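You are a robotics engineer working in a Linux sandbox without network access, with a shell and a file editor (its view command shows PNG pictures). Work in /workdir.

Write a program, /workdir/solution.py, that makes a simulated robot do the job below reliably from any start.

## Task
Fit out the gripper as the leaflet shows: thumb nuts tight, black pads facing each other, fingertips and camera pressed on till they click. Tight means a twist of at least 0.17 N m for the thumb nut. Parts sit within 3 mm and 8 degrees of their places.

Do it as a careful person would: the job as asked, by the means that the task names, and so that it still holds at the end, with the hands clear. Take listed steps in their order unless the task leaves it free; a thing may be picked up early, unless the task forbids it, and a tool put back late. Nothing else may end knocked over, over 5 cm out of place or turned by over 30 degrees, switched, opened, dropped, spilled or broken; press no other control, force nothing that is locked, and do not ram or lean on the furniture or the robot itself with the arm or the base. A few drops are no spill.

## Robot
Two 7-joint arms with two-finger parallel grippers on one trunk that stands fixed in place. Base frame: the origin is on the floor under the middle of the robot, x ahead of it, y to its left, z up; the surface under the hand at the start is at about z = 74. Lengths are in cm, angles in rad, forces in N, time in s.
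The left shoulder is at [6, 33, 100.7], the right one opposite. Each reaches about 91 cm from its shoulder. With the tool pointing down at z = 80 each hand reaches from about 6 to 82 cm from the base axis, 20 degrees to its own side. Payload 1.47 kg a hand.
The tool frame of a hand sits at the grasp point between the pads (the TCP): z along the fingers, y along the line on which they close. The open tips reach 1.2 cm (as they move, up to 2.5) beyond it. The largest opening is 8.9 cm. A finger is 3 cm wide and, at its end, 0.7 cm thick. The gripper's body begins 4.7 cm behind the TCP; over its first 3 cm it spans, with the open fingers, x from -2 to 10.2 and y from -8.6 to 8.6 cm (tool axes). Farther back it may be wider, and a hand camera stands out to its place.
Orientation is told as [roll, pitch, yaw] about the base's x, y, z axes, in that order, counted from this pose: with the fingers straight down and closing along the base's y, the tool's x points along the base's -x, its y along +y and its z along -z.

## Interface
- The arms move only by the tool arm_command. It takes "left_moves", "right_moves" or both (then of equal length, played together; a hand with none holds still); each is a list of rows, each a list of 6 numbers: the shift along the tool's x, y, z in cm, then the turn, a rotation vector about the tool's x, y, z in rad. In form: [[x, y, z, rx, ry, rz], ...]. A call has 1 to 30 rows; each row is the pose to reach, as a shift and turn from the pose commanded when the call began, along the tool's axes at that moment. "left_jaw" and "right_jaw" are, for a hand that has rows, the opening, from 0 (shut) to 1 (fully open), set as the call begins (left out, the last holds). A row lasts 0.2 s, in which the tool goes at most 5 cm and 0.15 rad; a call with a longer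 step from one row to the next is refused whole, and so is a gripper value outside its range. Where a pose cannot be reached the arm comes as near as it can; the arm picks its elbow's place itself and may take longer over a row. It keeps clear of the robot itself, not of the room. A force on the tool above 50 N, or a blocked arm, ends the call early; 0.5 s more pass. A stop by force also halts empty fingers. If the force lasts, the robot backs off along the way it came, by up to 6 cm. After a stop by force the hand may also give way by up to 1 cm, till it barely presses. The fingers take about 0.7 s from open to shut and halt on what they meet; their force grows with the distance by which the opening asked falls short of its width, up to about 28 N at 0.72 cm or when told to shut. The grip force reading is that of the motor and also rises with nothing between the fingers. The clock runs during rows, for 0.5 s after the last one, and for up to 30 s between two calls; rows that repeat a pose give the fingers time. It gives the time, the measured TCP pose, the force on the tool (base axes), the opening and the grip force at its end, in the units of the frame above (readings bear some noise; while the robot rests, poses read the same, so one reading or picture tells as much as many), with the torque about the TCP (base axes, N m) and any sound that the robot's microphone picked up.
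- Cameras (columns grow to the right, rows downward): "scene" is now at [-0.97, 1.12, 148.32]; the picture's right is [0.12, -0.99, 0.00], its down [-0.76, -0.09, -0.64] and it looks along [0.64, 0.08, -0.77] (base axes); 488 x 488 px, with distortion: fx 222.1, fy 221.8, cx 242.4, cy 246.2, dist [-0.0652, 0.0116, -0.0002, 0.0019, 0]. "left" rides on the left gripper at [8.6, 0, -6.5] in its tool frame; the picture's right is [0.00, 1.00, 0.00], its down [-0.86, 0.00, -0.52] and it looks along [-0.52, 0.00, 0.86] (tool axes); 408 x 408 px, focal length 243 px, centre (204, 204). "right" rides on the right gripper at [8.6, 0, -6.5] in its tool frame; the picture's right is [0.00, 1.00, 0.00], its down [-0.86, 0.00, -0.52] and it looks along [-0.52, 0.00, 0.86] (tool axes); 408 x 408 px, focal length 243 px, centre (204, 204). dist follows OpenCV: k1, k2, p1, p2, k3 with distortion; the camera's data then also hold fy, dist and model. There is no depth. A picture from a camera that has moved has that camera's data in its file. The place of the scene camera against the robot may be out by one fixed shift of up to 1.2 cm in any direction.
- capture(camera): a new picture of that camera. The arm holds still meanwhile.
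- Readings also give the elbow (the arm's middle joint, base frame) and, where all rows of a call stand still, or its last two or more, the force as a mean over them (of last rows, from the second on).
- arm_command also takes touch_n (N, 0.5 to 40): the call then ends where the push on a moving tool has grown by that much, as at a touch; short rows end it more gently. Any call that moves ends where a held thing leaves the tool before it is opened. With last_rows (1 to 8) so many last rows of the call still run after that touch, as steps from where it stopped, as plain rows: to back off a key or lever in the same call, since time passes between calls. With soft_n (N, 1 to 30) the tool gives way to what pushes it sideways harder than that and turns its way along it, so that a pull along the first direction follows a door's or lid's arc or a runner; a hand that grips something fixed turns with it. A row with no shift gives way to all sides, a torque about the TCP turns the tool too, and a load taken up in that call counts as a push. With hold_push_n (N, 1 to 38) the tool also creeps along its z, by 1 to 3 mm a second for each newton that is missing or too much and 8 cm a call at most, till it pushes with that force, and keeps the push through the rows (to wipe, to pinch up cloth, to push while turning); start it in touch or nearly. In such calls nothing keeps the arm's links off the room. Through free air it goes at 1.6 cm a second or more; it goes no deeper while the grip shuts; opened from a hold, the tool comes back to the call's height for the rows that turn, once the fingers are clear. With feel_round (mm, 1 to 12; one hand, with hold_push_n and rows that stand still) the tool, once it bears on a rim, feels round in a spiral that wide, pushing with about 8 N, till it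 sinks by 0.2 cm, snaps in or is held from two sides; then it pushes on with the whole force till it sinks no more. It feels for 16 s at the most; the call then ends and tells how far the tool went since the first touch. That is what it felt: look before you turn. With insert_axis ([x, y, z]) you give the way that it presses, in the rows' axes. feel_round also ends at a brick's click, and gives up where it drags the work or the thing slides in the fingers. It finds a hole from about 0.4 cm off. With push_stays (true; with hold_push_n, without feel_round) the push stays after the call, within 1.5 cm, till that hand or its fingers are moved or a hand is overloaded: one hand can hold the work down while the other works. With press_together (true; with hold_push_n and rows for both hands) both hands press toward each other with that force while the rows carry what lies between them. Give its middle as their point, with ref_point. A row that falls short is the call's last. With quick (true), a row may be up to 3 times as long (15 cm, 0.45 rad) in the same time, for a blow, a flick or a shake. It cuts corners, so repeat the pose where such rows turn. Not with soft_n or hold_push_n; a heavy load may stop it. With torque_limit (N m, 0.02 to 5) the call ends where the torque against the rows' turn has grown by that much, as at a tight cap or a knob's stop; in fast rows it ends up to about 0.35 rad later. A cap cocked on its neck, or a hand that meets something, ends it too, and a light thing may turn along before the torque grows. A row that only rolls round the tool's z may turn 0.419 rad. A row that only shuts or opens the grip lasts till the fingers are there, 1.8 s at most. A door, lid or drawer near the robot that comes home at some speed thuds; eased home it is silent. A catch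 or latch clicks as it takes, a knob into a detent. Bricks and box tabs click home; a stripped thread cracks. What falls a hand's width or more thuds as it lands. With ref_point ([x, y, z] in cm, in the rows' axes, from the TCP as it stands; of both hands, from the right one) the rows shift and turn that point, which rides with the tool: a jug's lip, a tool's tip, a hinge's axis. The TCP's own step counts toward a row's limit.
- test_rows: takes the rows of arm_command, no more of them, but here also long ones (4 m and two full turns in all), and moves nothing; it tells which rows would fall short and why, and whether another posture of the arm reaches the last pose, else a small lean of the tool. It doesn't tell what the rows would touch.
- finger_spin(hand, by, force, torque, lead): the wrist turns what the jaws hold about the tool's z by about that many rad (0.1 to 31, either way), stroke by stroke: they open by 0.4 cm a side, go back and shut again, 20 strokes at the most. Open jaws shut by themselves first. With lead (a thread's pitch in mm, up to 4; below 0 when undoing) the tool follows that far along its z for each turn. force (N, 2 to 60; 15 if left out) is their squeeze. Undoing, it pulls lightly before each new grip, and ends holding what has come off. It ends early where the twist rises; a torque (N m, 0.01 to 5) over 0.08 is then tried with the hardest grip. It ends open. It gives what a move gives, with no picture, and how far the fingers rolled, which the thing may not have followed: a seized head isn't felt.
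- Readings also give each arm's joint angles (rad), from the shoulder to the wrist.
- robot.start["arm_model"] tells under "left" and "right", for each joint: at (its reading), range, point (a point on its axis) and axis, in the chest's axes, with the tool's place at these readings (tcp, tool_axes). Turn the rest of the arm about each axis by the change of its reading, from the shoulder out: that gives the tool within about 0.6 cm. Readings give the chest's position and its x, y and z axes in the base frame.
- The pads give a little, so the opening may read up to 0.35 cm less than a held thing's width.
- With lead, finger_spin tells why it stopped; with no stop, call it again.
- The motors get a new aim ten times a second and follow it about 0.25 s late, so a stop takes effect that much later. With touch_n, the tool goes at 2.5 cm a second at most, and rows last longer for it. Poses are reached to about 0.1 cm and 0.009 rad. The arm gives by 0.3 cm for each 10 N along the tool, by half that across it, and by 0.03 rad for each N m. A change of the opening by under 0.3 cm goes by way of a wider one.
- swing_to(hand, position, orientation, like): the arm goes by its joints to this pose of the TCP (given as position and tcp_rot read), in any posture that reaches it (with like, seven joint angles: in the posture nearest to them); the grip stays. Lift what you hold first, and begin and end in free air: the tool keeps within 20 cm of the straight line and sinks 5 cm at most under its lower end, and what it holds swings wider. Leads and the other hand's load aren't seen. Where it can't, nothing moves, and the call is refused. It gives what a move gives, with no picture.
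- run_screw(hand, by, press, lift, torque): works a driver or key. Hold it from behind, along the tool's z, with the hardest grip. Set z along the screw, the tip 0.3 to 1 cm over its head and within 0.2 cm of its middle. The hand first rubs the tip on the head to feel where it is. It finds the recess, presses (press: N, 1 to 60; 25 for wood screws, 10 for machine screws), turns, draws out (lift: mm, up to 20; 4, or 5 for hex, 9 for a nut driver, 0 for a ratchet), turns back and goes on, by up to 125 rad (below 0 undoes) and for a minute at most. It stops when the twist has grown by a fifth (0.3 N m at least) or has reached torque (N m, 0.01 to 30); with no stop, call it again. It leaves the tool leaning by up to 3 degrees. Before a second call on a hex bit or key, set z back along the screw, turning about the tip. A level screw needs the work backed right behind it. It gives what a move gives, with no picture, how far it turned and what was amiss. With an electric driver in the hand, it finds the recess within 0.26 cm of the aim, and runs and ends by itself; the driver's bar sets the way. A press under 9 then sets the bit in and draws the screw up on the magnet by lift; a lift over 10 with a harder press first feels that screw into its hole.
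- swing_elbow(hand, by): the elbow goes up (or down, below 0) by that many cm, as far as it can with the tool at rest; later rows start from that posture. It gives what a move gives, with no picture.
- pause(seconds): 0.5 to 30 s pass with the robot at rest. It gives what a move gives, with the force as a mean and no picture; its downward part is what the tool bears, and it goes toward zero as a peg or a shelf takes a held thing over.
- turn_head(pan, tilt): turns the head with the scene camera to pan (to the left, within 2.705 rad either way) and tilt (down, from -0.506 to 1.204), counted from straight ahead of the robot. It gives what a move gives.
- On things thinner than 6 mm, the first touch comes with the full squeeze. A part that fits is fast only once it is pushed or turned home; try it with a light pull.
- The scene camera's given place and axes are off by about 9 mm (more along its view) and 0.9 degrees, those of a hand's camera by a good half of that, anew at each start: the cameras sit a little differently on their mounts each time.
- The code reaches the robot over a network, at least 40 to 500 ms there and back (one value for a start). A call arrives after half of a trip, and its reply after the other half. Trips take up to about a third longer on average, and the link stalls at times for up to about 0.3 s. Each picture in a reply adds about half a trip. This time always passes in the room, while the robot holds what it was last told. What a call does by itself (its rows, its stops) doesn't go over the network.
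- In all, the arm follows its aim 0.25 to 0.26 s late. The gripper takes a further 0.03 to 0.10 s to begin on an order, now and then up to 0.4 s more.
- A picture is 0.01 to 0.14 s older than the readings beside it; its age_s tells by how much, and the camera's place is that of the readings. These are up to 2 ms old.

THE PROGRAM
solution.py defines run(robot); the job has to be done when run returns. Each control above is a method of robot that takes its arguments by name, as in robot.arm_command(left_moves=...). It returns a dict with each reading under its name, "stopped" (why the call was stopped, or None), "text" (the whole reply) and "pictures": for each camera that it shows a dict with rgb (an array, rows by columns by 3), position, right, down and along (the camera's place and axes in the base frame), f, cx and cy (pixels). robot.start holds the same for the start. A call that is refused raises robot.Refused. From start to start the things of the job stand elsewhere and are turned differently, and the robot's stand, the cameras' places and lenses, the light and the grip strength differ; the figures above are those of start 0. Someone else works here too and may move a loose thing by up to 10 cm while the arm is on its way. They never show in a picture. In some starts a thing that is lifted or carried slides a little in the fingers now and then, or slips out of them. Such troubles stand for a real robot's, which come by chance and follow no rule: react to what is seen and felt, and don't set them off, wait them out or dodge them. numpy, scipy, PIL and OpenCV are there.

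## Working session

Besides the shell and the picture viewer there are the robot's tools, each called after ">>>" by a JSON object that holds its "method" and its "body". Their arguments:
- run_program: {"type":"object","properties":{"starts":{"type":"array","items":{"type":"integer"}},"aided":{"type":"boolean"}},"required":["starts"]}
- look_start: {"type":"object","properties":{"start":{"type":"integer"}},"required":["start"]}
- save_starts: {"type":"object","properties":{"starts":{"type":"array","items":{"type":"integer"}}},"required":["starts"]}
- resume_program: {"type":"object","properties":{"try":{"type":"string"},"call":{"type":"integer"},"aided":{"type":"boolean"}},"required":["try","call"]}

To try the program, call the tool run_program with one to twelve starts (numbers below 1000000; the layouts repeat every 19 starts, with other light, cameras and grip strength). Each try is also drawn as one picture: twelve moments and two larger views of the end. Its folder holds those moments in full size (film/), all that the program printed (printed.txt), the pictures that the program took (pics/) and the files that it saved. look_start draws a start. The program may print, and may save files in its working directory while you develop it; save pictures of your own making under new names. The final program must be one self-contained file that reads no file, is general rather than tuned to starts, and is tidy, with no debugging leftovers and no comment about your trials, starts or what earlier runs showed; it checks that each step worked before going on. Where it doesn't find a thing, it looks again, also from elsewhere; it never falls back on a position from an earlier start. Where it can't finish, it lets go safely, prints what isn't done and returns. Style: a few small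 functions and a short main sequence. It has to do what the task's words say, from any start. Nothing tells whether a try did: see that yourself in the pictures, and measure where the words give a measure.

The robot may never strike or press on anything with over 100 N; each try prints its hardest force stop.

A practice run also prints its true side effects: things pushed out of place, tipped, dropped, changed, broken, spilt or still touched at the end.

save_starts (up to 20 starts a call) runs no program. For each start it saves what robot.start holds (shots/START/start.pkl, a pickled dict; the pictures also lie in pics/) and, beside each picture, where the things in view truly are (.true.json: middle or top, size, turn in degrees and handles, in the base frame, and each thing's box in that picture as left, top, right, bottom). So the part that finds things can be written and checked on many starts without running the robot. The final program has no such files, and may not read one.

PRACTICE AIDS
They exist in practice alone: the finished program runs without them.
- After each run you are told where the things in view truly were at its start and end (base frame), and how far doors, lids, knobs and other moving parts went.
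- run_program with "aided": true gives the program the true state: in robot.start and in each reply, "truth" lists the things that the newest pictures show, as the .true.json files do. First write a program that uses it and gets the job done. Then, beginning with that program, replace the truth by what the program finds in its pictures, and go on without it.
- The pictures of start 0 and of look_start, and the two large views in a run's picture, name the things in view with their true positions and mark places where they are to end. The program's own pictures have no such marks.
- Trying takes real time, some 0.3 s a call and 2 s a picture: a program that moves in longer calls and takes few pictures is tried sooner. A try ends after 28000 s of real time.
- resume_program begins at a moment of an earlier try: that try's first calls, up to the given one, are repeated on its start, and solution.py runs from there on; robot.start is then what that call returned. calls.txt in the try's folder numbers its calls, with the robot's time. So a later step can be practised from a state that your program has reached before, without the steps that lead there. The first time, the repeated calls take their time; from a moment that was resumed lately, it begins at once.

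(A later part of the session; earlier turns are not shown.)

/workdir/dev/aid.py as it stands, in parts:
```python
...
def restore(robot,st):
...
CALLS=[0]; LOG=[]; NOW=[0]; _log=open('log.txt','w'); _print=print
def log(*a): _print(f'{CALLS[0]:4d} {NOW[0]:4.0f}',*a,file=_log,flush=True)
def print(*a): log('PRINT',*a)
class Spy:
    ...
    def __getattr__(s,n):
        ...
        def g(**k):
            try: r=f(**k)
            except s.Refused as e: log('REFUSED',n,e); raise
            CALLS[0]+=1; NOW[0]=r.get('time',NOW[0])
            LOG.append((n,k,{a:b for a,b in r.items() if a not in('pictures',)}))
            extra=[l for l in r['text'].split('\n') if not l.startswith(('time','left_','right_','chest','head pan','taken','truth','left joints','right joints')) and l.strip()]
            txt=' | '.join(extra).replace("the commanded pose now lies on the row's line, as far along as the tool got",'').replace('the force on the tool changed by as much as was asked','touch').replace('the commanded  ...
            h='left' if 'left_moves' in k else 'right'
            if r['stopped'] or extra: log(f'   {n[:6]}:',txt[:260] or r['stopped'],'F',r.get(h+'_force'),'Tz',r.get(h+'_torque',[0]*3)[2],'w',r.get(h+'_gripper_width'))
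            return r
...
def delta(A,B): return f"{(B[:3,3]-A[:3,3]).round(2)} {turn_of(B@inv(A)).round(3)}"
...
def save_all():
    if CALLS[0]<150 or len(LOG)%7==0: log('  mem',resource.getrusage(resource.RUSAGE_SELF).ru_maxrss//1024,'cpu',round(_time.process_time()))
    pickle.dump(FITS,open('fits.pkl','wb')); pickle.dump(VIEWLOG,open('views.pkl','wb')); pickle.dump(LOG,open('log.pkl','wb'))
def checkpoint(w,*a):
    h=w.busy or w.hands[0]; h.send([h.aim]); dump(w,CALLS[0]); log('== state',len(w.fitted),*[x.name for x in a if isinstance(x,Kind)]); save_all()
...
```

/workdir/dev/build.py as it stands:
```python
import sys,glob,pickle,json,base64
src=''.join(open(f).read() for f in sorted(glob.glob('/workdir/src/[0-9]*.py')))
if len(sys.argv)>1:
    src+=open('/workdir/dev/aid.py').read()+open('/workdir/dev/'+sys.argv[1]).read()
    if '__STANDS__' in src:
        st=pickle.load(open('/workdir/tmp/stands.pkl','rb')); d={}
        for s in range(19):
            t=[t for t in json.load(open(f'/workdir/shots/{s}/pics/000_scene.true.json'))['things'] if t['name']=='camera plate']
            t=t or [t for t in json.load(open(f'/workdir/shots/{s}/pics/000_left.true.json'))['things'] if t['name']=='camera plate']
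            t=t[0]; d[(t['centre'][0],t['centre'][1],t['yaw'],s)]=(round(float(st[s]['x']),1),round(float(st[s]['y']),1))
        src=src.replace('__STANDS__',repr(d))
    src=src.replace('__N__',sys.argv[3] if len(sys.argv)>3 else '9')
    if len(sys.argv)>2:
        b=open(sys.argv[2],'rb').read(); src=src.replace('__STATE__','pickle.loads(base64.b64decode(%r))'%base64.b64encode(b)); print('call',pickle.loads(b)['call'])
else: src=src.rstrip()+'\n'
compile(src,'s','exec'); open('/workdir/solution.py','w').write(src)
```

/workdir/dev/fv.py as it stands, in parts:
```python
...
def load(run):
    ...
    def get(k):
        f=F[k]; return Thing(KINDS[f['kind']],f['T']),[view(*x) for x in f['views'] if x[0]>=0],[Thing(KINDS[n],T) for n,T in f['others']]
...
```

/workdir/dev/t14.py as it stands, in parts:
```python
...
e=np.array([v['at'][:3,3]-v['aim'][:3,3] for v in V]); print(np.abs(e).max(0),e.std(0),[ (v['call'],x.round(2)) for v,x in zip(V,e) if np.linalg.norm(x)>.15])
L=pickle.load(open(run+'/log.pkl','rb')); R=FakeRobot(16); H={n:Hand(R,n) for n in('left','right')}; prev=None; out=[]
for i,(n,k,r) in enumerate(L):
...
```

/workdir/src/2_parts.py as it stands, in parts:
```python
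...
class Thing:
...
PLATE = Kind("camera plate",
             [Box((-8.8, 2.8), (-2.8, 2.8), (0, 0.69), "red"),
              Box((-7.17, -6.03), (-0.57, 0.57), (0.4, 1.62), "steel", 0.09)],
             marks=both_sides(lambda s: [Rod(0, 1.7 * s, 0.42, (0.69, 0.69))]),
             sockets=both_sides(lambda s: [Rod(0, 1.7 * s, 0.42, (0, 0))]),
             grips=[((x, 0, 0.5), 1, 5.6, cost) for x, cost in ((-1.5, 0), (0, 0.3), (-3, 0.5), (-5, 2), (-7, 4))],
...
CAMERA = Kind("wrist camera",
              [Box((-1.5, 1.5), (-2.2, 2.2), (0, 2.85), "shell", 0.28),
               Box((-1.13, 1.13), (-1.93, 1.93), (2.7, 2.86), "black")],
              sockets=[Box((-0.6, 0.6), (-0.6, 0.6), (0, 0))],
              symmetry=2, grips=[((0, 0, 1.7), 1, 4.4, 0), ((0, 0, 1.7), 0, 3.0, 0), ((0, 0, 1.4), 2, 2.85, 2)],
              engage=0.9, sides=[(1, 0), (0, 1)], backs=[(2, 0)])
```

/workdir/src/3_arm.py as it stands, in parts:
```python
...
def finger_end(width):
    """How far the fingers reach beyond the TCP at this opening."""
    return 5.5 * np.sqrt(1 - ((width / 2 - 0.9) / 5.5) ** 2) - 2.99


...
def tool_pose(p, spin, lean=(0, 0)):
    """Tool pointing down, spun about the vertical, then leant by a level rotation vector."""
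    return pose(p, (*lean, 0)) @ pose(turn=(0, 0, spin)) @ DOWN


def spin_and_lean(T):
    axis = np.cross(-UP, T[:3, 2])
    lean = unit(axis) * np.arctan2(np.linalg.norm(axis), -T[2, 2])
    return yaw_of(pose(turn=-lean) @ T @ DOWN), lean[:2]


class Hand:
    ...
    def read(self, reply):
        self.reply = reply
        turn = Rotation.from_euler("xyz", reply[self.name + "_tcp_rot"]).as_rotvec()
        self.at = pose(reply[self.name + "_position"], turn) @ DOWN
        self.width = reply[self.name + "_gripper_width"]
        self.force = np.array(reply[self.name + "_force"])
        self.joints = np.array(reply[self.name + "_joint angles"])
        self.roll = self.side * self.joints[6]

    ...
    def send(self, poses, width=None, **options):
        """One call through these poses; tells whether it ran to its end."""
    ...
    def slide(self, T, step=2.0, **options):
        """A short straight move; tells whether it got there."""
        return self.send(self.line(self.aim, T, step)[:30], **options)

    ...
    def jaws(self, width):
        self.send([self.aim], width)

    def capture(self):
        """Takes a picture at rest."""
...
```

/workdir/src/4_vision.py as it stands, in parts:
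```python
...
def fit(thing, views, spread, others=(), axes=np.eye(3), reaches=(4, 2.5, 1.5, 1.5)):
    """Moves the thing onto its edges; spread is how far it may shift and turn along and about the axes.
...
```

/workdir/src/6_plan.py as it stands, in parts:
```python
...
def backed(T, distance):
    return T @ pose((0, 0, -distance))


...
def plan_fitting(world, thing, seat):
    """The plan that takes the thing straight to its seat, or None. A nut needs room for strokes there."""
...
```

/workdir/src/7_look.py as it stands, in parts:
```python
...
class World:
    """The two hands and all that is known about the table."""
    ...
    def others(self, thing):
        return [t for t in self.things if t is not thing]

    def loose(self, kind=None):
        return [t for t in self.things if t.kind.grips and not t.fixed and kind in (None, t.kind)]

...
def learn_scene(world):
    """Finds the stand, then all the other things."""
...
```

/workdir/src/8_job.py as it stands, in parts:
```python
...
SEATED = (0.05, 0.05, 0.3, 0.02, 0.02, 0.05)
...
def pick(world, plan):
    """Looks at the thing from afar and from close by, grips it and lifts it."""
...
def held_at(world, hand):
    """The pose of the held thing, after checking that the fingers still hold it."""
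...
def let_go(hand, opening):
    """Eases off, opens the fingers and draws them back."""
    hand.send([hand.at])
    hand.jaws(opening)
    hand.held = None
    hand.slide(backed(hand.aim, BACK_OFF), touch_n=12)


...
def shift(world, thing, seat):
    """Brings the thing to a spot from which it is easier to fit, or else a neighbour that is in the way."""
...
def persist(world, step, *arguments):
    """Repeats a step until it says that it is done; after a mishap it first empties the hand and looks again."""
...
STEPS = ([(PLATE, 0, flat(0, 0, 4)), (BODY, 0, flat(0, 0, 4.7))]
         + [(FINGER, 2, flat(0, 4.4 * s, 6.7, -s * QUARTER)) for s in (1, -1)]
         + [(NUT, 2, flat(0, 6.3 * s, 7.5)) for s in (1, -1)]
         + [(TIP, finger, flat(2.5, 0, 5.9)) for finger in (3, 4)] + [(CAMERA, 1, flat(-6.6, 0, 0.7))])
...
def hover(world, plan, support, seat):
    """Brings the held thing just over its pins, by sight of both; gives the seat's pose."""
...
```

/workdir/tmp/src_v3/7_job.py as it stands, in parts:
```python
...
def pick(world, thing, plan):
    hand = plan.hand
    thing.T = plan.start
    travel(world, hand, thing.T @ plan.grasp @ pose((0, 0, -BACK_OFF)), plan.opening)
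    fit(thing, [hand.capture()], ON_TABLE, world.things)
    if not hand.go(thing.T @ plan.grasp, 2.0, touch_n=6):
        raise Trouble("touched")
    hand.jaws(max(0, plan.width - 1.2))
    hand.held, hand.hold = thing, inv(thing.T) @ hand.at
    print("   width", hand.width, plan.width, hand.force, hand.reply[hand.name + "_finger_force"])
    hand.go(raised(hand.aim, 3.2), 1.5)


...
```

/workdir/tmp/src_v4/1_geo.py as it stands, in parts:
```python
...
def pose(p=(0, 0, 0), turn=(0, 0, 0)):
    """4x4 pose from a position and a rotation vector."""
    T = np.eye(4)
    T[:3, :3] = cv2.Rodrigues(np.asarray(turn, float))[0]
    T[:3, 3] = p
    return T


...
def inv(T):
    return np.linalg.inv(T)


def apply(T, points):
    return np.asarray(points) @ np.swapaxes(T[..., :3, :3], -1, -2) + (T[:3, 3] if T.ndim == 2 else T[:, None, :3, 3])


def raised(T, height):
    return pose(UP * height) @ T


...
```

```bash
cd /workdir; awk '$1>=755' runs/026_start84/log.txt | cut -c1-230; echo; awk '$1>=972' runs/026_start85/log.txt | grep -v "seat #" | cut -c1-230; grep -ho "heard: [a-z, ]*" runs/0*/log.txt runs/0*/printed.txt | sort | uniq -c
```

```text
 758 1253    hold #118 q 0.91 0.91 moved [-0.02  0.02  0.02] [-0.002 -0.013  0.002] w 4.4
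 758 1253    support #119 q=0.64 [-0.02 -0.02 -0.  ] [ 0.    -0.     0.001]
 761 1255    hold #120 q 0.93 0.93 moved [-0.01  0.    0.01] [-0.001  0.001  0.   ] w 4.4
 761 1255    support #121 q=0.68 [ 0.01  0.06 -0.  ] [-0.    -0.     0.003]
 763 1258    arm_co: heard: snap | row 8 (right hand): touch;  F [0.1, 0.5, -0.2] Tz -0.06 w 4.4
 764 1259   inserted [-0.03 -0.   -0.01] [ 0.001 -0.005 -0.005]
 764 1259   let go F [-2.5 -1.   1.2] w 4.4
 766 1260    arm_co: heard: pop F [0.2, -0.6, 0.3] Tz 0.02 w 5.3
 769 1264      seat #122 q=0.92 [65.182  1.524 78.703] [-0.002  0.    -3.139]
 769 1264      seat #123 q=0.94 [65.178  1.525 78.708] [-0.001  0.    -3.139]
 769 1264      seat #124 q=0.38 [65.192  1.544 79.533] [ 0.013 -0.015 -3.107]
 769 1264      seat #125 q=0.46 [65.222  1.522 80.11 ] [ 0.001  0.019 -3.128]
 769 1264   seated [65.222  1.533 78.698] [-0.     0.    -3.137]
 774 1271 END

 972 1754 == state 9 wrist camera
 972 1754  pick wrist camera cost 4.8 left w4.4+1.8 turn 0 from [46.1 -2.3 75.4] G[0.2 0.  2.9] pick -180/10 place 0/10 rest 0>0 to [60.2  1.5 80.1] z[0. 0. 1.]
 977 1769    refit #160 1.30 [0.01 0.01 0.01] [-0.    -0.    -0.005]
 980 1771    refit #161 1.29 [ 0.05 -0.02  0.02] [-0.    -0.    -0.004]
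 980 1771    refit #162 1.41 [ 0.03 -0.01  0.01] [-0.    -0.    -0.004]
 989 1786    hold #163 q 0.89 0.89 moved [ 0.07  0.01 -0.04] [-0.006 -0.007  0.001] w 4.42
 989 1786    support #164 q=0.80 [ 0.    0.01 -0.02] [ 0.    -0.     0.021]
 992 1787    hold #165 q 0.91 0.91 moved [-0.  0.  0.] [-0.002  0.001 -0.001] w 4.42
 992 1787    support #166 q=0.86 [ 0.03  0.01 -0.01] [-0. -0. -0.]
 995 1789    hold #167 q 0.92 0.92 moved [-0.01  0.    0.01] [-0.001 -0.    -0.001] w 4.42
 995 1789    support #168 q=0.87 [-0.01  0.01 -0.01] [ 0.    -0.     0.003]
 997 1792    arm_co: row 10 (left hand): touch;  F [0.3, -0.3, -0.1] Tz -0.06 w 4.42
1003 1799    hold #169 q 0.07 0.74 moved [-0.27  0.   -0.66] [0.001 0.51  0.002] w 4.42
1003 1799    support #170 q=0.82 [-0.02  0.04 -0.01] [-0.    -0.    -0.013]
1003 1799 PRINT Trying again: the wrist camera sits badly in the fingers
1006 1802    hold #171 q 0.89 0.89 moved [ 0.09  0.   -0.15] [ 0.002 -0.017 -0.   ] w 4.42
1009 1808    hold #172 q 0.81 0.81 moved [ 0.13  0.   -0.2 ] [-0.004 -0.02   0.001] w 4.42
1011 1812    arm_co: row 7 (left hand): touch;  F [0.3, 0.5, 0.0] Tz 0.01 w 4.42
1012 1813   let go F [ 0.1  0.6 -0.2] w 4.42
1017 1819    refit #173 1.19 [ 0.27 -0.17  0.  ] [-0.     0.    -0.007]
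1018 1820 == state 9 wrist camera
1018 1820  pick wrist camera cost 7.6 left w4.4+1.8 turn 0 from [46.2 11.9 75.5] G[0.2 0.  2.9] pick 164/10 place 1/10 rest 0>0 to [60.2  1.5 80.1] z[0. 0. 1.]
1022 1836    refit #174 1.31 [-0.06  0.   -0.  ] [ 0.    -0.    -0.002]
1025 1838    refit #175 1.27 [-0.04  0.01  0.  ] [ 0.     0.    -0.001]
1025 1838    refit #176 1.42 [-0.05  0.01  0.  ] [ 0.     0.    -0.001]
1032 1850    hold #177 q 0.87 0.87 moved [-0.02 -0.   -0.04] [-0.001 -0.011  0.003] w 4.43
1032 1850    support #178 q=0.76 [-0.02 -0.04  0.  ] [ 0.     0.    -0.003]
1035 1852    hold #179 q 0.94 0.94 moved [-0. -0.  0.] [ 0.    -0.     0.001] w 4.43
1035 1852    support #180 q=0.91 [ 0.02 -0.02 -0.  ] [ 0.    -0.    -0.004]
1037 1856    arm_co: row 9 (left hand): touch;  F [-0.4, -0.2, 0.8] Tz 0.01 w 4.43
1043 1862    hold #181 q 0.04 0.89 moved [-0.14  0.   -0.65] [-0.003  0.496  0.001] w 4.43
1043 1862    support #182 q=0.81 [-0.04  0.   -0.02] [ 0.    -0.     0.004]
1043 1862 PRINT Trying again: the wrist camera sits badly in the fingers
1046 1865    hold #183 q 0.89 0.89 moved [ 0.01  0.   -0.01] [ 0.    -0.001 -0.   ] w 4.43
1049 1872    hold #184 q 0.65 0.65 moved [ 0.07  0.   -0.12] [-0.    -0.012 -0.   ] w 4.43
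1051 1875    arm_co: row 7 (left hand): touch;  F [0.1, 0.1, -0.2] Tz 0.02 w 4.43
1052 1876   let go F [0.5 0.1 0.1] w 4.43
1057 1882    refit #185 1.18 [ 0.58 -0.13 -0.02] [0.    0.    0.021]
1058 1882 == state 9 wrist camera
1058 1882  pick wrist camera cost 10.1 right w4.4+1.8 turn 0 from [46.7 11.9 75.4] G[1.1 0.  3. ] pick 165/40 place -180/40 rest 0>0 to [60.2  1.5 80.1] z[0. 0. 1.]
1071 1913    refit #186 1.04 [-0.06  0.02  0.01] [-0. -0. -0.]
1079 1927    refit #187 1.08 [-0.04 -0.   -0.  ] [-0.    -0.     0.001]
1079 1927    refit #188 1.20 [-0.05  0.   -0.01] [-0.    -0.     0.001]
1087 1938    hold #189 q 0.86 0.86 moved [ 0.    0.03 -0.08] [ 0.001 -0.001  0.003] w 4.42
1087 1938    support #190 q=0.65 [-0.    0.01  0.  ] [ 0.     0.    -0.003]
1090 1940    hold #191 q 0.89 0.89 moved [-0.    0.   -0.02] [ 0.    -0.006 -0.001] w 4.42
1090 1940    support #192 q=0.65 [ 0.   -0.02  0.01] [ 0.     0.    -0.002]
1092 1943    arm_co: row 7 (right hand): touch;  F [-0.7, -1.6, 1.2] Tz -0.01 w 4.42
1098 1950    hold #193 q 0.86 0.86 moved [-0.   -0.   -0.07] [ 0.001 -0.018 -0.002] w 4.42
1098 1950    support #194 q=0.75 [0.   0.03 0.  ] [ 0.     0.    -0.007]
1101 1952    hold #195 q 0.82 0.82 moved [-0.02 -0.   -0.  ] [ 0.    -0.006 -0.001] w 4.42
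1101 1952    support #196 q=0.68 [ 0.   -0.01  0.01] [0.    0.    0.008]
1103 1955    arm_co: row 8 (right hand): touch;  F [-1.4, -2.9, 1.8] Tz -0.05 w 4.42
1109 1962    hold #197 q 0.9 0.9 moved [ 0.05  0.   -0.05] [-0.003 -0.008  0.002] w 4.42
1109 1962    support #198 q=0.70 [0.   0.01 0.  ] [-0.     0.    -0.006]
1109 1962 PRINT Trying again: the wrist camera sits badly in the fingers
1112 1964    hold #199 q 0.86 0.86 moved [-0.    0.   -0.01] [-0.001 -0.002 -0.   ] w 4.42
1115 1967    hold #200 q 0.94 0.94 moved [-0.05  0.01  0.01] [ 0.    -0.007 -0.001] w 4.42
1117 1970    arm_co: row 7 (right hand): touch;  F [-0.8, 0.0, -0.2] Tz -0.03 w 4.42
1118 1972   let go F [-0.6 -0.5  0.4] w 4.42
1123 1977    refit #201 1.21 [ 0.    0.14 -0.01] [ 0.    -0.     0.003]
1124 1978 == state 9 wrist camera
1124 1978  pick wrist camera cost 9.4 right w4.4+1.8 turn 0 from [46.1 11.9 75.4] G[-1.4  0.   3.3] pick 10/40 place -0/40 rest 0>0 to [60.2  1.5 80.1] z[0. 0. 1.]
1128 2000    refit #202 1.10 [-0.08  0.02  0.01] [-0.     0.    -0.011]
1131 2002    refit #203 1.19 [-0.16  0.01  0.01] [-0.     0.    -0.011]
1131 2002    refit #204 1.30 [-0.1   0.02 -0.01] [ 0.     0.    -0.004]
1136 2012    arm_co: row 8 (right hand): the held thing left the tool;  F [-0.3, -0.3, -0.3] Tz 0.01 w 2.43
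1136 2012 PRINT Trying again: the right hand was stopped on its way
1137 2014 PRINT Trying again: the wrist camera slipped out of the fingers
1138 2014 == state 9
1153 2034   find wrist camera 3 fl 74.0 1.25 #205 [52.3  7.8 75.4] rest 0 z[-0.  0.  1.] x[-1.   -0.09 -0.  ]
1175 2066   find wrist camera 6 fl 74.0 1.44 #206 [52.3  7.8 75.4] rest 0 z[-0.  0.  1.] x[1.   0.09 0.  ]
1176 2069 == state 9 wrist camera
1176 2069   mem 215 cpu 255
1176 2069  pick wrist camera cost 12.0 left w4.4+1.8 turn 0 from [52.3  7.8 75.4] G[0.2 0.  2.9] pick 5/10 place -0/10 rest 0>0 to [60.2  1.5 80.1] z[0. 0. 1.]
1179 2089    refit #207 1.17 [-0.03 -0.01  0.01] [ 0.     0.    -0.002]
1182 2091    refit #208 1.24 [-0.05  0.    0.03] [0.    0.    0.001]
1182 2091    refit #209 1.34 [-0.04 -0.    0.02] [0.    0.    0.001]
1190 2102    hold #210 q 0.9 0.9 moved [-0.04  0.    0.01] [-0.002 -0.022 -0.003] w 4.41
1190 2102    support #211 q=0.86 [ 0.03 -0.02 -0.  ] [ 0.    -0.    -0.004]
1193 2104    hold #212 q 0.91 0.91 moved [-0.01  0.    0.  ] [-0.002 -0.    -0.002] w 4.41
1193 2104    support #213 q=0.88 [-0.01  0.04 -0.  ] [-0. -0. -0.]
1195 2107    arm_co: row 10 (left hand): touch;  F [0.4, -1.2, -0.6] Tz 0.01 w 4.41
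1197 2109    arm_co: row 3 (left hand): touch;  F [3.2, -1.0, 0.6] Tz 0.01 w 4.41
1197 2109   inserted [ 0.1   0.08 -0.35] [-0.002 -0.001  0.001]
1197 2109   let go F [ 3.2 -1.   0.6] w 4.41
1202 2115   seated [60.217  1.593 78.667] [0.    0.    3.135]
1203 2118 END
      1 heard: pop 
      1 heard: snap
     35 heard: snap 
      6 heard: thud 
      1 heard: thud, thud, thud 
```

```bash
cd /workdir; cat > dev/cl.py <<'E'
# cl.py RUN a b : calls a..b in short
import pickle,sys,numpy as np
L=pickle.load(open(sys.argv[1]+'/log.pkl','rb')); off=int(sys.argv[4]) if len(sys.argv)>4 else 0
for i in range(int(sys.argv[2]),int(sys.argv[3])+1):
    n,k,r=L[i-1-off]
    if n=='capture': continue
    h='left' if 'left_moves' in k or k.get('hand')=='left' else 'right'
    kk={a.replace(h+'_',''):((len(b),[round(x,2) for x in b[-1]]) if a.endswith('moves') else round(b,2) if isinstance(b,float) else b) for a,b in k.items()}
    print(i,h[0],str(kk).replace("'",'').replace(', ',' '),r.get(h+'_position'),r.get(h+'_tcp_rot'),'F',r.get(h+'_force'),r.get(h+'_torque'),'w',r.get(h+'_gripper_width'),r.get(h+'_finger_force'),r.get('heard') or '',(r.get('stopped') or '')[:18])
E
python3 dev/cl.py runs/026_start85 994 1002; python3 dev/cl.py runs/026_start85 1036 1041;  python3 dev/cl.py runs/026_start85 1091 1106; python3 dev/cl.py runs/026_start85 1194 1201; echo; python3 dev/cl.py runs/026_start82 812 815;python3 dev/cl.py runs/026_start80 704 707; cat dev/fv.py
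```

```text
994 l {moves: (1 [0.0 -0.0 0.0 -0.0 0.0 0.0])} [60.09, 1.31, 83.09] [-0.004, -0.171, 0.017] F [-1.1, -0.6, -0.5] [-0.03, 0.0, 0.02] w 4.42 21.1  
996 l {moves: (1 [0.04 0.05 0.04 0.0 0.0 -0.0])} [60.02, 1.3, 82.96] [-0.012, -0.162, 0.028] F [-0.2, 0.8, -0.8] [-0.01, -0.03, 0.01] w 4.42 21.3  
997 l {touch_n: 18 moves: (11 [0.66 0.04 4.01 -0.0 0.0 0.0])} [60.21, 1.41, 81.31] [-0.009, -0.173, 0.028] F [0.3, -0.3, -0.1] [0.02, 0.01, -0.06] w 4.42 20.8  stopped in row 10 
998 l {moves: (3 [-0.0 -0.0 0.0 -0.0 -0.0 -0.0])} [60.16, 1.46, 81.33] [-0.01, -0.168, 0.026] F [2.7, -0.9, -0.9] [-0.05, -0.12, 0.0] w 4.42 21.9  
999 l {touch_n: 4 moves: (11 [-0.13 0.04 -1.01 0.0 0.01 0.0])} [59.99, 1.48, 82.2] [-0.008, -0.159, 0.026] F [0.3, 0.3, -0.5] [-0.04, 0.04, 0.04] w 4.42 20.8  
1000 l {touch_n: 12 moves: (2 [-0.16 0.0 -1.97 -0.0 0.01 -0.0])} [59.93, 1.61, 84.1] [-0.009, -0.15, 0.026] F [0.3, -0.4, -0.1] [-0.02, 0.02, 0.0] w 4.42 20.8  
1001 l {moves: (1 [0.0 -0.1 0.47 0.0 -0.01 0.0])} [60.0, 1.41, 83.66] [-0.009, -0.159, 0.017] F [0.0, -0.3, -0.8] [0.0, 0.01, 0.02] w 4.42 21.0  
1002 l {moves: (1 [-0.0 -0.0 0.0 -0.0 -0.0 0.0])} [59.98, 1.44, 83.74] [-0.009, -0.159, 0.017] F [0.6, 0.2, -1.0] [-0.01, -0.01, 0.02] w 4.42 20.6  
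1036 l {moves: (1 [-0.05 0.09 -0.01 -0.0 -0.0 -0.0])} [60.17, 1.51, 82.84] [-0.002, -0.161, 0.005] F [0.1, -0.1, -0.4] [0.0, -0.02, -0.03] w 4.43 20.3  
1037 l {touch_n: 18 moves: (11 [0.65 0.0 4.01 -0.0 0.0 0.0])} [60.32, 1.43, 81.3] [-0.002, -0.171, 0.015] F [-0.4, -0.2, 0.8] [0.07, 0.04, 0.01] w 4.43 21.0  stopped in row 9 (
1038 l {moves: (3 [0.0 0.0 0.0 0.0 -0.0 0.0])} [60.34, 1.43, 81.31] [-0.002, -0.171, 0.015] F [-0.9, -0.2, 1.5] [-0.01, 0.02, 0.01] w 4.43 21.1  
1039 l {touch_n: 4 moves: (11 [-0.19 -0.0 -0.99 -0.0 0.0 0.0])} [60.39, 1.41, 82.28] [-0.002, -0.171, 0.015] F [0.3, 0.0, -0.9] [0.02, 0.01, 0.0] w 4.43 20.8  
1040 l {touch_n: 12 moves: (3 [-0.4 -0.02 -2.03 -0.0 -0.0 0.0])} [60.3, 1.42, 84.37] [-0.002, -0.171, 0.015] F [-0.6, -0.3, -0.3] [0.02, 0.02, -0.03] w 4.43 21.3  
1041 l {moves: (1 [0.52 0.09 0.65 0.0 0.01 0.01])} [59.87, 1.51, 83.7] [-0.002, -0.162, 0.007] F [-0.5, 0.0, -0.3] [0.06, 0.0, 0.04] w 4.43 20.9  
1091 r {moves: (1 [-0.08 0.04 0.08 -0.0 0.0 -0.0])} [59.1, 1.53, 82.59] [0.002, 0.702, -3.136] F [-0.1, 0.1, -0.8] [-0.01, -0.02, -0.01] w 4.42 21.0  
1092 r {touch_n: 18 moves: (11 [-2.63 -0.01 3.09 0.0 -0.0 -0.0])} [59.19, 1.52, 81.49] [0.0, 0.714, 3.14] F [-0.7, -1.6, 1.2] [-0.02, 0.03, -0.01] w 4.42 20.3  stopped in row 7 (
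1093 r {moves: (3 [0.0 0.0 0.0 -0.0 -0.0 0.0])} [59.17, 1.53, 81.51] [0.001, 0.707, 3.14] F [1.5, -2.7, 0.7] [-0.03, -0.08, -0.03] w 4.42 20.8  
1094 r {touch_n: 4 moves: (11 [0.65 -0.01 -0.78 -0.0 -0.01 -0.0])} [59.06, 1.58, 82.55] [0.0, 0.705, 3.14] F [0.2, 1.2, -2.1] [-0.01, 0.02, 0.01] w 4.42 21.0  
1095 r {touch_n: 12 moves: (3 [1.31 -0.05 -1.7 0.0 -0.0 -0.0])} [58.82, 1.61, 84.79] [0.002, 0.695, 3.14] F [1.5, 0.6, -1.5] [-0.01, 0.01, 0.0] w 4.42 20.7  
1096 r {moves: (1 [-0.58 0.06 0.95 0.0 -0.0 -0.0])} [59.14, 1.54, 83.7] [0.002, 0.695, -3.133] F [-0.4, 0.0, -0.5] [-0.01, 0.0, -0.01] w 4.42 21.1  
1097 r {moves: (1 [0.0 0.0 0.0 0.0 -0.0 -0.0])} [59.12, 1.52, 83.69] [0.002, 0.695, -3.134] F [-0.3, 0.4, -0.2] [0.0, 0.05, 0.0] w 4.42 20.9  
1099 r {moves: (1 [-0.59 -0.07 0.81 -0.01 0.03 0.01])} [59.26, 1.46, 82.7] [-0.002, 0.73, 3.133] F [0.1, 0.2, -1.1] [-0.02, -0.03, 0.01] w 4.42 20.5  
1100 r {moves: (1 [0.0 0.0 -0.0 0.0 0.0 0.0])} [59.27, 1.44, 82.58] [-0.002, 0.73, 3.133] F [0.3, 0.5, -1.3] [-0.03, 0.02, 0.0] w 4.42 20.7  
1102 r {moves: (1 [0.0 -0.08 -0.12 0.0 0.0 -0.01])} [59.17, 1.67, 82.71] [0.011, 0.73, -3.133] F [-0.2, -0.2, -1.5] [-0.01, 0.03, 0.03] w 4.42 20.9  
1103 r {touch_n: 18 moves: (11 [-2.72 -0.02 3.01 0.0 -0.0 0.0])} [59.14, 1.6, 81.47] [0.002, 0.733, 3.14] F [-1.4, -2.9, 1.8] [0.0, 0.03, -0.05] w 4.42 20.9  stopped in row 8 (
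1104 r {moves: (3 [0.0 0.0 0.0 -0.0 0.0 -0.0])} [59.14, 1.61, 81.47] [0.002, 0.733, 3.139] F [-0.3, -2.3, 0.9] [0.0, 0.03, 0.01] w 4.42 20.8  
1105 r {touch_n: 4 moves: (11 [0.67 -0.01 -0.74 -0.0 -0.0 0.0])} [59.18, 1.75, 82.34] [0.005, 0.728, -3.136] F [0.5, -0.1, -0.9] [0.01, -0.01, -0.03] w 4.42 20.7  
1106 r {touch_n: 12 moves: (2 [1.35 -0.14 -1.44 0.0 -0.0 -0.01])} [59.25, 1.93, 84.4] [0.005, 0.719, -3.131] F [0.1, 0.1, 0.0] [0.03, 0.01, 0.02] w 4.42 20.8  
1194 l {moves: (1 [-0.01 -0.08 0.0 0.0 0.0 0.0])} [59.98, 1.56, 83.06] [0.0, -0.152, -0.01] F [0.4, 1.3, 0.3] [-0.01, -0.02, 0.02] w 4.41 20.8  
1195 l {touch_n: 18 moves: (11 [0.6 0.01 4.02 -0.0 0.0 -0.0])} [60.1, 1.65, 81.3] [-0.005, -0.161, -0.011] F [0.4, -1.2, -0.6] [0.03, 0.04, 0.01] w 4.41 20.8  stopped in row 10 
1196 l {moves: (3 [0.0 -0.0 0.0 -0.0 0.0 -0.0])} [60.09, 1.66, 81.3] [-0.005, -0.153, -0.01] F [3.1, -1.0, 0.0] [-0.02, -0.07, -0.02] w 4.41 21.0  
1197 l {touch_n: 4 moves: (11 [-0.15 0.0 -0.99 -0.0 0.01 -0.0])} [60.06, 1.69, 81.32] [-0.005, -0.153, -0.01] F [3.2, -1.0, 0.6] [-0.02, -0.05, 0.01] w 4.41 20.9  stopped in row 3 (
1198 l {moves: (1 [0.0 -0.0 0.0 0.0 -0.0 0.0])} [60.06, 1.68, 81.31] [-0.004, -0.153, -0.01] F [2.6, 0.4, 1.0] [0.01, -0.06, -0.02] w 4.41 20.7  
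1199 l {moves: (1 [0.0 -0.0 0.0 0.0 -0.0 0.0]) jaw: 0.7} [59.94, 1.62, 81.33] [-0.004, -0.145, -0.011] F [0.6, -0.6, -0.1] [-0.02, -0.02, -0.04] w 6.24 0.1  
1200 l {touch_n: 12 moves: (4 [0.0 -0.0 -6.5 -0.0 0.0 0.0])} [58.93, 1.81, 87.76] [-0.004, -0.145, -0.011] F [-0.8, 0.5, -0.6] [0.0, -0.03, -0.02] w 6.24 0.0  
1201 l {moves: (1 [0.0 -0.0 0.0 0.0 -0.0 -0.0])} [58.94, 1.8, 87.76] [-0.004, -0.145, -0.011] F [-0.3, -0.1, 0.1] [-0.03, 0.01, -0.05] w 6.24 0.0  

812 l {moves: (1 [-0.03 -0.08 0.04 -0.01 -0.0 -0.0])} [60.15, 6.49, 82.86] [0.002, -0.167, -0.016] F [0.5, -0.1, -1.3] [0.03, 0.0, 0.02] w 4.38 28.0  
813 l {touch_n: 18 moves: (11 [0.69 -0.03 4.0 0.0 0.0 -0.0])} [60.06, 6.48, 81.57] [0.004, -0.173, -0.013] F [-2.2, 1.0, 0.1] [-0.04, -0.04, 0.04] w 4.38 27.4 snap stopped in row 7 (
814 l {moves: (3 [0.0 0.0 0.0 -0.0 -0.0 -0.0])} [60.06, 6.48, 81.57] [0.004, -0.173, -0.013] F [-3.5, 0.1, 1.9] [-0.03, -0.1, 0.03] w 4.38 28.2  
815 l {moves: (1 [0.0 0.0 0.0 -0.0 -0.0 -0.0])} [60.06, 6.48, 81.57] [0.004, -0.173, -0.013] F [-3.1, 1.1, 0.9] [-0.02, -0.08, 0.06] w 4.38 28.1  
704 r {moves: (1 [-0.11 -0.04 0.07 0.0 0.0 0.01])} [59.98, 11.34, 83.02] [0.0, -0.173, -0.002] F [0.4, -0.4, -0.5] [0.0, 0.07, -0.05] w 4.43 27.8  
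705 r {touch_n: 18 moves: (11 [0.71 -0.01 4.0 0.0 0.0 -0.0])} [59.86, 11.4, 81.75] [0.005, -0.176, 0.0] F [-0.5, 2.1, 0.4] [0.08, -0.05, 0.05] w 4.43 28.3 snap stopped in row 8 (
706 r {moves: (3 [0.0 0.0 0.0 0.0 0.0 -0.0])} [59.86, 11.4, 81.75] [0.005, -0.175, 0.0] F [-0.9, 2.6, 0.1] [0.06, -0.07, 0.1] w 4.43 28.2  
707 r {moves: (1 [0.0 0.0 0.0 0.0 0.0 0.0])} [59.86, 11.39, 81.75] [0.005, -0.175, 0.0] F [-1.1, 2.3, 0.1] [0.08, -0.04, 0.06] w 4.43 27.7  
# fv.py run fit-ids... : draw the logged fits
from lib import *
def load(run):
    run=glob.glob(f'/workdir/runs/{run}')[0]; F=pickle.load(open(run+'/fits.pkl','rb')); V=pickle.load(open(run+'/views.pkl','rb'))
    files=sorted((f for f in glob.glob(run+'/pics/*.png') if '/000_' not in f),key=lambda f:int(os.path.basename(f).split('_')[0])); R=FakeRobot(0)
    st=sorted(glob.glob(run+'/state_*.pkl')); H={n:Hand(R,n) for n in('left','right')}
    if st:
        for h,s in zip(H.values(),pickle.load(open(st[0],'rb'))['hands']): h.mount,h.offsets,h.table_tint=s['mount'],s['offsets'],s['tint']
    def view(i,camera=None,tool=None):
        v=load_view(H[V[i]['hand']],files[i],V[i]['width']); v.index=i
        if camera is not None: v.camera,v.tool=camera,tool; v.eye,v.inward=camera[:3,3],inv(camera)
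        return v
    def get(k):
        f=F[k]; return Thing(KINDS[f['kind']],f['T']),[view(*x) for x in f['views'] if x[0]>=0],[Thing(KINDS[n],T) for n,T in f['others']]
    return F,V,view,get
if __name__=='__main__':
    ims=[]; z=int(os.environ.get('Z',2))
    for a in sys.argv[1:]:
        if '_' in a: F,V,view,get=load(a); continue
        t,vs,o=get(int(a))
        for v in vs[-int(os.environ.get('N',1)):]: ims.append(draw(v,[t],z,400,o))
    save(ims,min(4,len(ims)))
```

```bash
cd /workdir; cat > dev/x1.py <<'E'
ST=__STATE__
def say(tag,h):
    r=h.reply; tr=[(t['name'],t['centre'],t['tilt']) for t in r.get('truth',[]) if t['name']=='wrist camera']
    _print(tag,h.at[:3,3].round(2),'F',h.force,'w',h.width,r.get('heard'),(r['stopped'] or '')[:17],tr)
def run(robot):
    w=restore(Spy(robot,ST),ST); h=w.hands[__N__%10]; h.aim=h.at; h.held=None; mode=__N__//10
    top=h.aim
    if mode==0:
        h.slide(backed(top,-6.3),touch_n=5); say('down',h); h.jaws(0); say('shut',h)
        for k in range(8):
            h.send([raised(h.aim,.05)]*3); say('pull',h)
    else:
        h.jaws(0); cam=w.fitted[0].T@pose((-6.6,0,4.7+2.85))
        T=tool_pose(cam[:3,3],spin_and_lean(top)[0],spin_and_lean(top)[1]); 
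        T=backed(T,finger_end(0)); h.slide(raised(T,1.2)); say('over',h)
        for f in (4,8,12,16,20,25,30):
            h.slide(raised(T,-1.5),0.2,touch_n=f); say(f'press {f}',h); h.slide(raised(T,.8))
E
python3 dev/build.py x1.py runs/026_start85/state_1176.pkl 0
```

```text
call 1176
```

>>> {"method": "resume_program", "body": {"try": "026_start85", "call": 1201, "aided": true}}

```text
start 85: the program ran to its end; ended at 2117 s after 10 calls; force stops 0; side effects: none; picture: runs/027_start85/film.png
truly, at the start (base frame, cm): camera plate middle [63.9, 22.2, 76.2], turned 148.0 degrees; gripper body middle [74.5, 18.3, 78.1], turned 96.0 degrees; gripper finger middle [60.0, -27.3, 77.6], turned -82.0 degrees; gripper finger middle [69.0, -10.7, 77.6], turned -34.0 degrees; thumb nut middle [54.9, 7.6, 74.7], turned 94.0 degrees; fingertip middle [51.0, -9.4, 75.4], turned -110.0 degrees; thumb nut middle [77.3, -17.9, 74.7], turned -28.0 degrees; fingertip middle [73.9, 4.4, 75.4], turned 122.0 degrees; wrist camera middle [46.1, -2.3, 75.4], turned 90.0 degrees; plate rest middle [62.0, 23.0, 74.7], turned -91.0 degrees
truly, at the end (base frame, cm): camera plate middle [63.8, 1.5, 78.8], turned -90.0 degrees; gripper body middle [66.8, 1.5, 82.8], turned 90.0 degrees; gripper finger middle [66.8, 5.9, 89.0], turned 89.0 degrees; gripper finger middle [66.8, -3.0, 89.0], turned -90.0 degrees; thumb nut middle [66.8, 7.8, 86.9], turned 0.0 degrees; fingertip middle [66.8, 3.3, 92.6], turned 88.0 degrees; thumb nut middle [66.8, -4.8, 86.9], turned 19.0 degrees; fingertip middle [52.4, 9.3, 74.9], turned 9.0 degrees; wrist camera middle [48.7, 13.5, 75.4], turned 85.0 degrees; plate rest middle [62.0, 23.0, 74.7], turned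 -91.0 degrees; gripper leaflet middle [91.2, 1.8, 87.3], turned -91.0 degrees
down [59.52  1.58 82.27] F [ 0.7  0.5 -0.3] w 6.19 None  [('wrist camera', [48.7, 13.5, 75.4], 0)]
shut [59.55  1.57 82.3 ] F [-0.8  0.2 -0.4] w 0.0 None  [('wrist camera', [48.7, 13.5, 75.4], 0)]
pull [59.55  1.57 82.3 ] F [ 0.1 -1.  -0.6] w 0.0 None  [('wrist camera', [48.7, 13.5, 75.4], 0)]
pull [59.55  1.54 82.41] F [0.2 0.3 0. ] w 0.0 None  [('wrist camera', [48.7, 13.5, 75.4], 0)]
pull [59.55  1.55 82.4 ] F [ 0.9 -0.2  0.8] w 0.0 None  [('wrist camera', [48.7, 13.5, 75.4], 0)]
pull [59.46  1.53 82.52] F [-0.5 -0.5  0.1] w 0.0 None  [('wrist camera', [48.7, 13.5, 75.4], 0)]
pull [59.46  1.53 82.52] F [-0.4  0.7 -0.3] w 0.0 None  [('wrist camera', [48.7, 13.5, 75.4], 0)]
pull [59.46  1.53 82.52] F [ 0.8 -0.3 -0.1] w 0.0 None  [('wrist camera', [48.7, 13.5, 75.4], 0)]
pull [59.6   1.53 82.67] F [0.3 0.5 0.2] w 0.0 None  [('wrist camera', [48.7, 13.5, 75.4], 0)]
pull [59.5   1.53 82.73] F [-1.  -0.1 -0.4] w 0.0 None  [('wrist camera', [48.7, 13.5, 75.4], 0)]
```

```bash
cd /workdir; cat > dev/x2.py <<'E'
def say(tag,h,name='wrist camera'):
    r=h.reply; tr=[(t['centre'],t['tilt']) for t in r.get('truth',[]) if t['name']==name]
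    _print(CALLS[0],tag,h.at[:3,3].round(2),'F',h.force,'w',h.width,r.get('heard') or '',(r['stopped'] or '')[:17],tr)
def height(w,h,t,goal):
    v=h.capture(); tr=Thing(t.kind,goal); q=fit(tr,[v],SEATED,w.others(t)); _print('   seen',delta(goal,tr.T),round(q,2))
def run(robot):
    w=World(Spy(robot)); learn_scene(w); persist(w,fit_part,PLATE,w.fitted[0],STEPS[0][2])
    def fetch(w):
        sup,seat=w.fitted[1],STEPS[-1][2]; t=w.loose(CAMERA)[0]; plan=plan_fitting(w,t,sup.T@seat)
        if not plan: shift(w,t,sup.T@seat); return False
        pick(w,plan); P[:]=[plan,hover(w,plan,sup,inv(sup.T)@plan.goal)]; return True
    P=[]; persist(w,fetch); plan,goal=P; h,t=plan.hand,plan.thing; checkpoint(w)
    say('hover',h); h.slide(raised(h.aim,-2),0.3,touch_n=3); say('set',h); _print('  height',(held_at(w,h)[2,3]-goal[2,3]).round(2))
    grasp=h.at; let_go(h,6.2); say('free',h); height(w,h,t,goal); back=h.aim
    def top(forces):
        h.jaws(0); T=backed(tool_pose(apply(goal,(0,0,2.85)),*spin_and_lean(grasp)),finger_end(0)); h.slide(raised(T,1.5))
        for f in forces:
            h.slide(raised(T,-1.5),0.2,touch_n=f); say(f'press {f}',h); h.slide(raised(T,1.2))
        h.slide(back,width=6.2); height(w,h,t,goal)
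    def pull(n):
        h.slide(grasp); h.jaws(0); say('shut',h)
        for k in range(n):
            h.send([raised(h.aim,.08)]*3,); say('pull',h)
            if h.reply.get('heard'): break
        h.slide(raised(h.aim,-2),0.2,touch_n=2); say('set',h); let_go(h,6.2); say('free',h); height(w,h,t,goal)
    top((4,7,10,13,16,20,25)); pull(14); top((7,10,13,16,20,25)); save_all()
E
python3 dev/build.py x2.py
```

```text
(no output)
```

>>> {"method": "run_program", "body": {"starts": [85,84], "aided": true}}

```text
start 85: the program ran to its end; ended at 312 s after 204 calls; force stops 0; side effects: none; picture: runs/028_start85/film.png
truly, at the start (base frame, cm): camera plate middle [63.9, 22.2, 76.2], turned 148.0 degrees; gripper body middle [74.5, 18.3, 78.1], turned 96.0 degrees; gripper finger middle [60.0, -27.3, 77.6], turned -82.0 degrees; gripper finger middle [69.0, -10.7, 77.6], turned -34.0 degrees; thumb nut middle [54.9, 7.6, 74.7], turned 94.0 degrees; fingertip middle [51.0, -9.4, 75.4], turned -110.0 degrees; thumb nut middle [77.3, -17.9, 74.7], turned -28.0 degrees; fingertip middle [73.9, 4.4, 75.4], turned 122.0 degrees; wrist camera middle [46.1, -2.3, 75.4], turned 90.0 degrees; plate rest middle [62.0, 23.0, 74.7], turned -91.0 degrees
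truly, at the end (base frame, cm): camera plate middle [63.8, 1.4, 78.8], turned -89.0 degrees; gripper body middle [74.5, 18.3, 78.1], turned 96.0 degrees; gripper finger middle [60.0, -27.3, 77.6], turned -82.0 degrees; gripper finger middle [69.0, -10.7, 77.6], turned -34.0 degrees; thumb nut middle [54.9, 7.6, 74.7], turned 94.0 degrees; fingertip middle [51.0, -9.4, 75.4], turned -110.0 degrees; fingertip middle [73.9, 4.4, 75.4], turned 122.0 degrees; wrist camera middle [60.2, 1.4, 80.1], turned 90.0 degrees; plate rest middle [62.0, 23.0, 74.7], turned -91.0 degrees; gripper leaflet middle [91.2, 1.8, 87.3], turned -91.0 degrees
6  [([60.2, 1.5, 80.1], 0)]
  height 0.08
151 free [59.97  1.49 88.17] F [0.3 0.5 0.2] w 6.21   [([60.2, 1.5, 80.1], 0)]
   seen [0.01 0.02 0.14] [-0.002  0.003  0.003] 0.95
156 press 4 [60.32  1.5  83.96] F [-0.5  1.6  0.2] w 0.01  stopped in row 10 [([60.2, 1.5, 80.1], 0)]
158 press 7 [60.19  1.48 83.96] F [1.  0.1 0.6] w 0.01  stopped in row 10 [([60.2, 1.5, 80.1], 0)]
160 press 10 [60.2   1.54 83.97] F [-0.1 -0.6  1.4] w 0.01  stopped in row 12 [([60.2, 1.5, 80.1], 0)]
162 press 13 [60.26  1.45 83.97] F [-0.3  0.4  1.3] w 0.01  stopped in row 11 [([60.2, 1.4, 80.1], 0)]
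164 press 16 [60.21  1.42 83.95] F [-0.3  0.4  1.2] w 0.01  stopped in row 12 [([60.2, 1.4, 80.1], 0)]
166 press 20 [60.24  1.59 83.96] F [-0.1  1.1  1.6] w 0.01  stopped in row 14 [([60.2, 1.4, 80.1], 0)]
168 press 25 [60.07  1.47 83.97] F [-0.9  0.2  1.5] w 0.01  stopped in row 14 [([60.2, 1.4, 80.1], 0)]
   seen [ 0.02 -0.05  0.07] [0.015 0.002 0.01 ] 0.95
174 shut [60.16  1.51 81.39] F [0.5 0.7 0.3] w 4.39   [([60.2, 1.5, 80.1], 0)]
175 pull [60.14  1.52 81.42] F [-0.3  0.3 -1.1] w 4.39   [([60.2, 1.5, 80.1], 0)]
176 pull [60.22  1.51 81.54] F [-1.8 -1.   0.5] w 4.39   [([60.2, 1.5, 80.3], 0)]
177 pull [60.19  1.54 81.69] F [ 0.  -0.4 -1.6] w 4.39   [([60.2, 1.5, 80.4], 0)]
178 pull [60.18  1.54 81.74] F [-0.2  0.3 -2.1] w 4.39   [([60.2, 1.5, 80.5], 0)]
179 pull [60.22  1.48 81.8 ] F [ 0.4  0.5 -1.7] w 4.39   [([60.2, 1.5, 80.5], 0)]
180 pull [60.22  1.48 81.8 ] F [ 0.   0.9 -1.5] w 4.39   [([60.2, 1.5, 80.5], 0)]
181 pull [60.19  1.34 82.03] F [-0.2  0.4  0.5] w 4.39 pop  [([60.2, 1.3, 80.7], 0)]
182 set [60.21  1.48 81.51] F [ 0.5 -0.5 -0.1] w 4.39  stopped in row 4  [([60.2, 1.5, 80.2], 0)]
185 free [60.14  1.59 88.12] F [-0.3 -0.1 -0.1] w 6.22   [([60.2, 1.5, 80.2], 0)]
   seen [ 0.07 -0.    0.22] [-0.002 -0.001 -0.002] 0.95
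190 press 7 [60.26  1.45 83.97] F [0.2 0.2 0.3] w 0.0 snap stopped in row 11 [([60.2, 1.5, 80.1], 0)]
192 press 10 [60.23  1.44 83.97] F [-0.8  0.8  0.7] w 0.0  stopped in row 11 [([60.2, 1.4, 80.1], 0)]
194 press 13 [60.2   1.58 83.96] F [-0.4  0.2  1. ] w 0.0  stopped in row 11 [([60.2, 1.4, 80.1], 0)]
196 press 16 [60.29  1.47 83.96] F [0.7 0.  1.2] w 0.0  stopped in row 13 [([60.2, 1.4, 80.1], 0)]
198 press 20 [60.17  1.44 83.95] F [-0.2  0.4  0.7] w 0.0  stopped in row 14 [([60.2, 1.4, 80.1], 0)]
200 press 25 [60.26  1.52 83.95] F [-0.7  0.6  1.3] w 0.0  stopped in row 14 [([60.2, 1.4, 80.1], 0)]
   seen [ 0.03 -0.08  0.11] [ 0.012 -0.    -0.003] 0.95

start 84: the program ran to its end; ended at 370 s after 237 calls; force stops 0; side effects: none; picture: runs/028_start84/film.png
truly, at the start (base frame, cm): camera plate middle [54.0, 22.6, 75.8], turned -115.0 degrees; gripper body middle [76.6, 22.0, 78.1], turned 71.0 degrees; gripper finger middle [64.7, -16.8, 77.6], turned -49.0 degrees; gripper finger middle [68.3, -34.3, 77.6], turned -118.0 degrees; thumb nut middle [65.5, -8.7, 74.7], turned 41.0 degrees; fingertip middle [61.3, -42.0, 75.4], turned 106.0 degrees; thumb nut middle [57.4, 13.1, 74.7], turned -115.0 degrees; fingertip middle [57.8, -15.2, 75.4], turned -52.0 degrees; wrist camera middle [59.7, -4.4, 75.4], turned 51.0 degrees; plate rest middle [60.7, 21.7, 74.7], turned -78.0 degrees
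truly, at the end (base frame, cm): camera plate middle [68.8, 1.5, 78.8], turned -90.0 degrees; gripper body middle [76.6, 22.0, 78.1], turned 71.0 degrees; gripper finger middle [64.7, -16.8, 77.6], turned -49.0 degrees; gripper finger middle [68.3, -34.3, 77.6], turned -118.0 degrees; thumb nut middle [65.5, -8.7, 74.7], turned 41.0 degrees; fingertip middle [61.3, -42.0, 75.4], turned 106.0 degrees; thumb nut middle [57.4, 13.1, 74.7], turned -115.0 degrees; fingertip middle [57.8, -15.2, 75.4], turned -52.0 degrees; wrist camera middle [65.2, 1.5, 80.1], turned -89.0 degrees; plate rest middle [60.7, 21.7, 74.7], turned -79.0 degrees; gripper leaflet middle [96.1, 4.2, 87.3], turned -89.0 degrees
13 [([65.2, 1.6, 80.1], 0)]
190 press 16 [65.27  1.55 83.95] F [-0.7 -0.5  1.1] w 0.01  stopped in row 14 [([65.2, 1.6, 80.1], 0)]
192 press 20 [65.3   1.69 83.95] F [0.4 1.  1.1] w 0.01  stopped in row 14 [([65.2, 1.5, 80.1], 0)]
194 press 25 [65.22  1.45 83.95] F [-2.2  0.5  2.7] w 0.01  stopped in row 14 [([65.2, 1.5, 80.1], 0)]
   seen [-0.03 -0.06  0.12] [0.014 0.    0.01 ] 0.92
200 shut [65.2   1.67 82.62] F [ 0.   0.7 -0.2] w 2.99   [([65.2, 1.5, 80.1], 0)]
201 pull [65.18  1.68 82.64] F [-0.1  0.   0.5] w 2.99   [([65.2, 1.5, 80.1], 0)]
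202 pull [65.2  1.7 82.7] F [-1.2  0.4 -0.7] w 2.99   [([65.2, 1.5, 80.2], 0)]
203 pull [65.2   1.69 82.81] F [-0.2  0.4  0.6] w 2.99   [([65.2, 1.6, 80.3], 0)]
204 pull [65.18  1.69 82.93] F [-0.4  0.  -1.7] w 2.99   [([65.2, 1.6, 80.4], 0)]
205 pull [65.18  1.7  82.97] F [-0.2 -0.1 -2.6] w 2.99   [([65.2, 1.6, 80.5], 0)]
206 pull [65.16  1.7  83.11] F [-1.   0.6 -1.2] w 2.99   [([65.2, 1.6, 80.6], 0)]
207 pull [65.16  1.7  83.15] F [-0.7 -0.2 -1.8] w 2.99   [([65.2, 1.6, 80.6], 0)]
208 pull [65.19  1.71 83.22] F [ 0.9 -0.9 -1.6] w 2.99   [([65.2, 1.6, 80.7], 0)]
209 pull [65.17  1.7  83.34] F [-0.4 -0.3 -1.6] w 2.99   [([65.2, 1.6, 80.8], 0)]
210 pull [65.17  1.7  83.36] F [-0.1 -0.4 -1.7] w 2.99   [([65.2, 1.6, 80.9], 0)]
211 pull [65.17  1.71 83.42] F [-0.6  1.1 -2.4] w 2.99   [([65.2, 1.6, 80.9], 0)]
212 pull [65.17  1.7  83.55] F [ 0.1 -0.8 -1.8] w 2.99   [([65.2, 1.6, 81.0], 0)]
213 pull [65.17  1.7  83.59] F [ 0.3 -1.5 -1.7] w 2.99   [([65.2, 1.6, 81.1], 0)]
214 pull [65.16  1.7  83.69] F [ 0.4 -0.6 -1.9] w 2.99   [([65.2, 1.6, 81.2], 0)]
215 set [65.16  1.67 82.62] F [-0.1 -0.1 -0.5] w 2.99  stopped in row 8  [([65.2, 1.5, 80.1], 0)]
218 free [65.22  1.77 89.14] F [ 0.1  0.7 -0.1] w 6.22   [([65.2, 1.5, 80.1], 0)]
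   seen [-0.07 -0.03  0.08] [ 0.017 -0.012  0.002] 0.91
223 press 7 [65.33  1.6  83.95] F [-0.1 -1.1  1.4] w 0.0  stopped in row 13 [([65.2, 1.5, 80.1], 0)]
225 press 10 [65.23  1.48 83.94] F [-0.4  0.3  0.1] w 0.0  stopped in row 11 [([65.2, 1.5, 80.1], 0)]
227 press 13 [65.24  1.6  83.96] F [-0.5 -0.2  0.7] w 0.0  stopped in row 12 [([65.2, 1.5, 80.1], 0)]
229 press 16 [65.27  1.59 83.95] F [-0.6 -0.3  1. ] w 0.0  stopped in row 13 [([65.2, 1.5, 80.1], 0)]
231 press 20 [65.28  1.52 83.95] F [-0.9  0.5  1.6] w 0.0  stopped in row 14 [([65.2, 1.5, 80.1], 0)]
233 press 25 [65.28  1.55 83.95] F [-6.5  4.8 19. ] w 0.0   [([65.2, 1.5, 80.1], 0)]
   seen [-0.01 -0.07  0.09] [ 0.018 -0.002  0.011] 0.93
```

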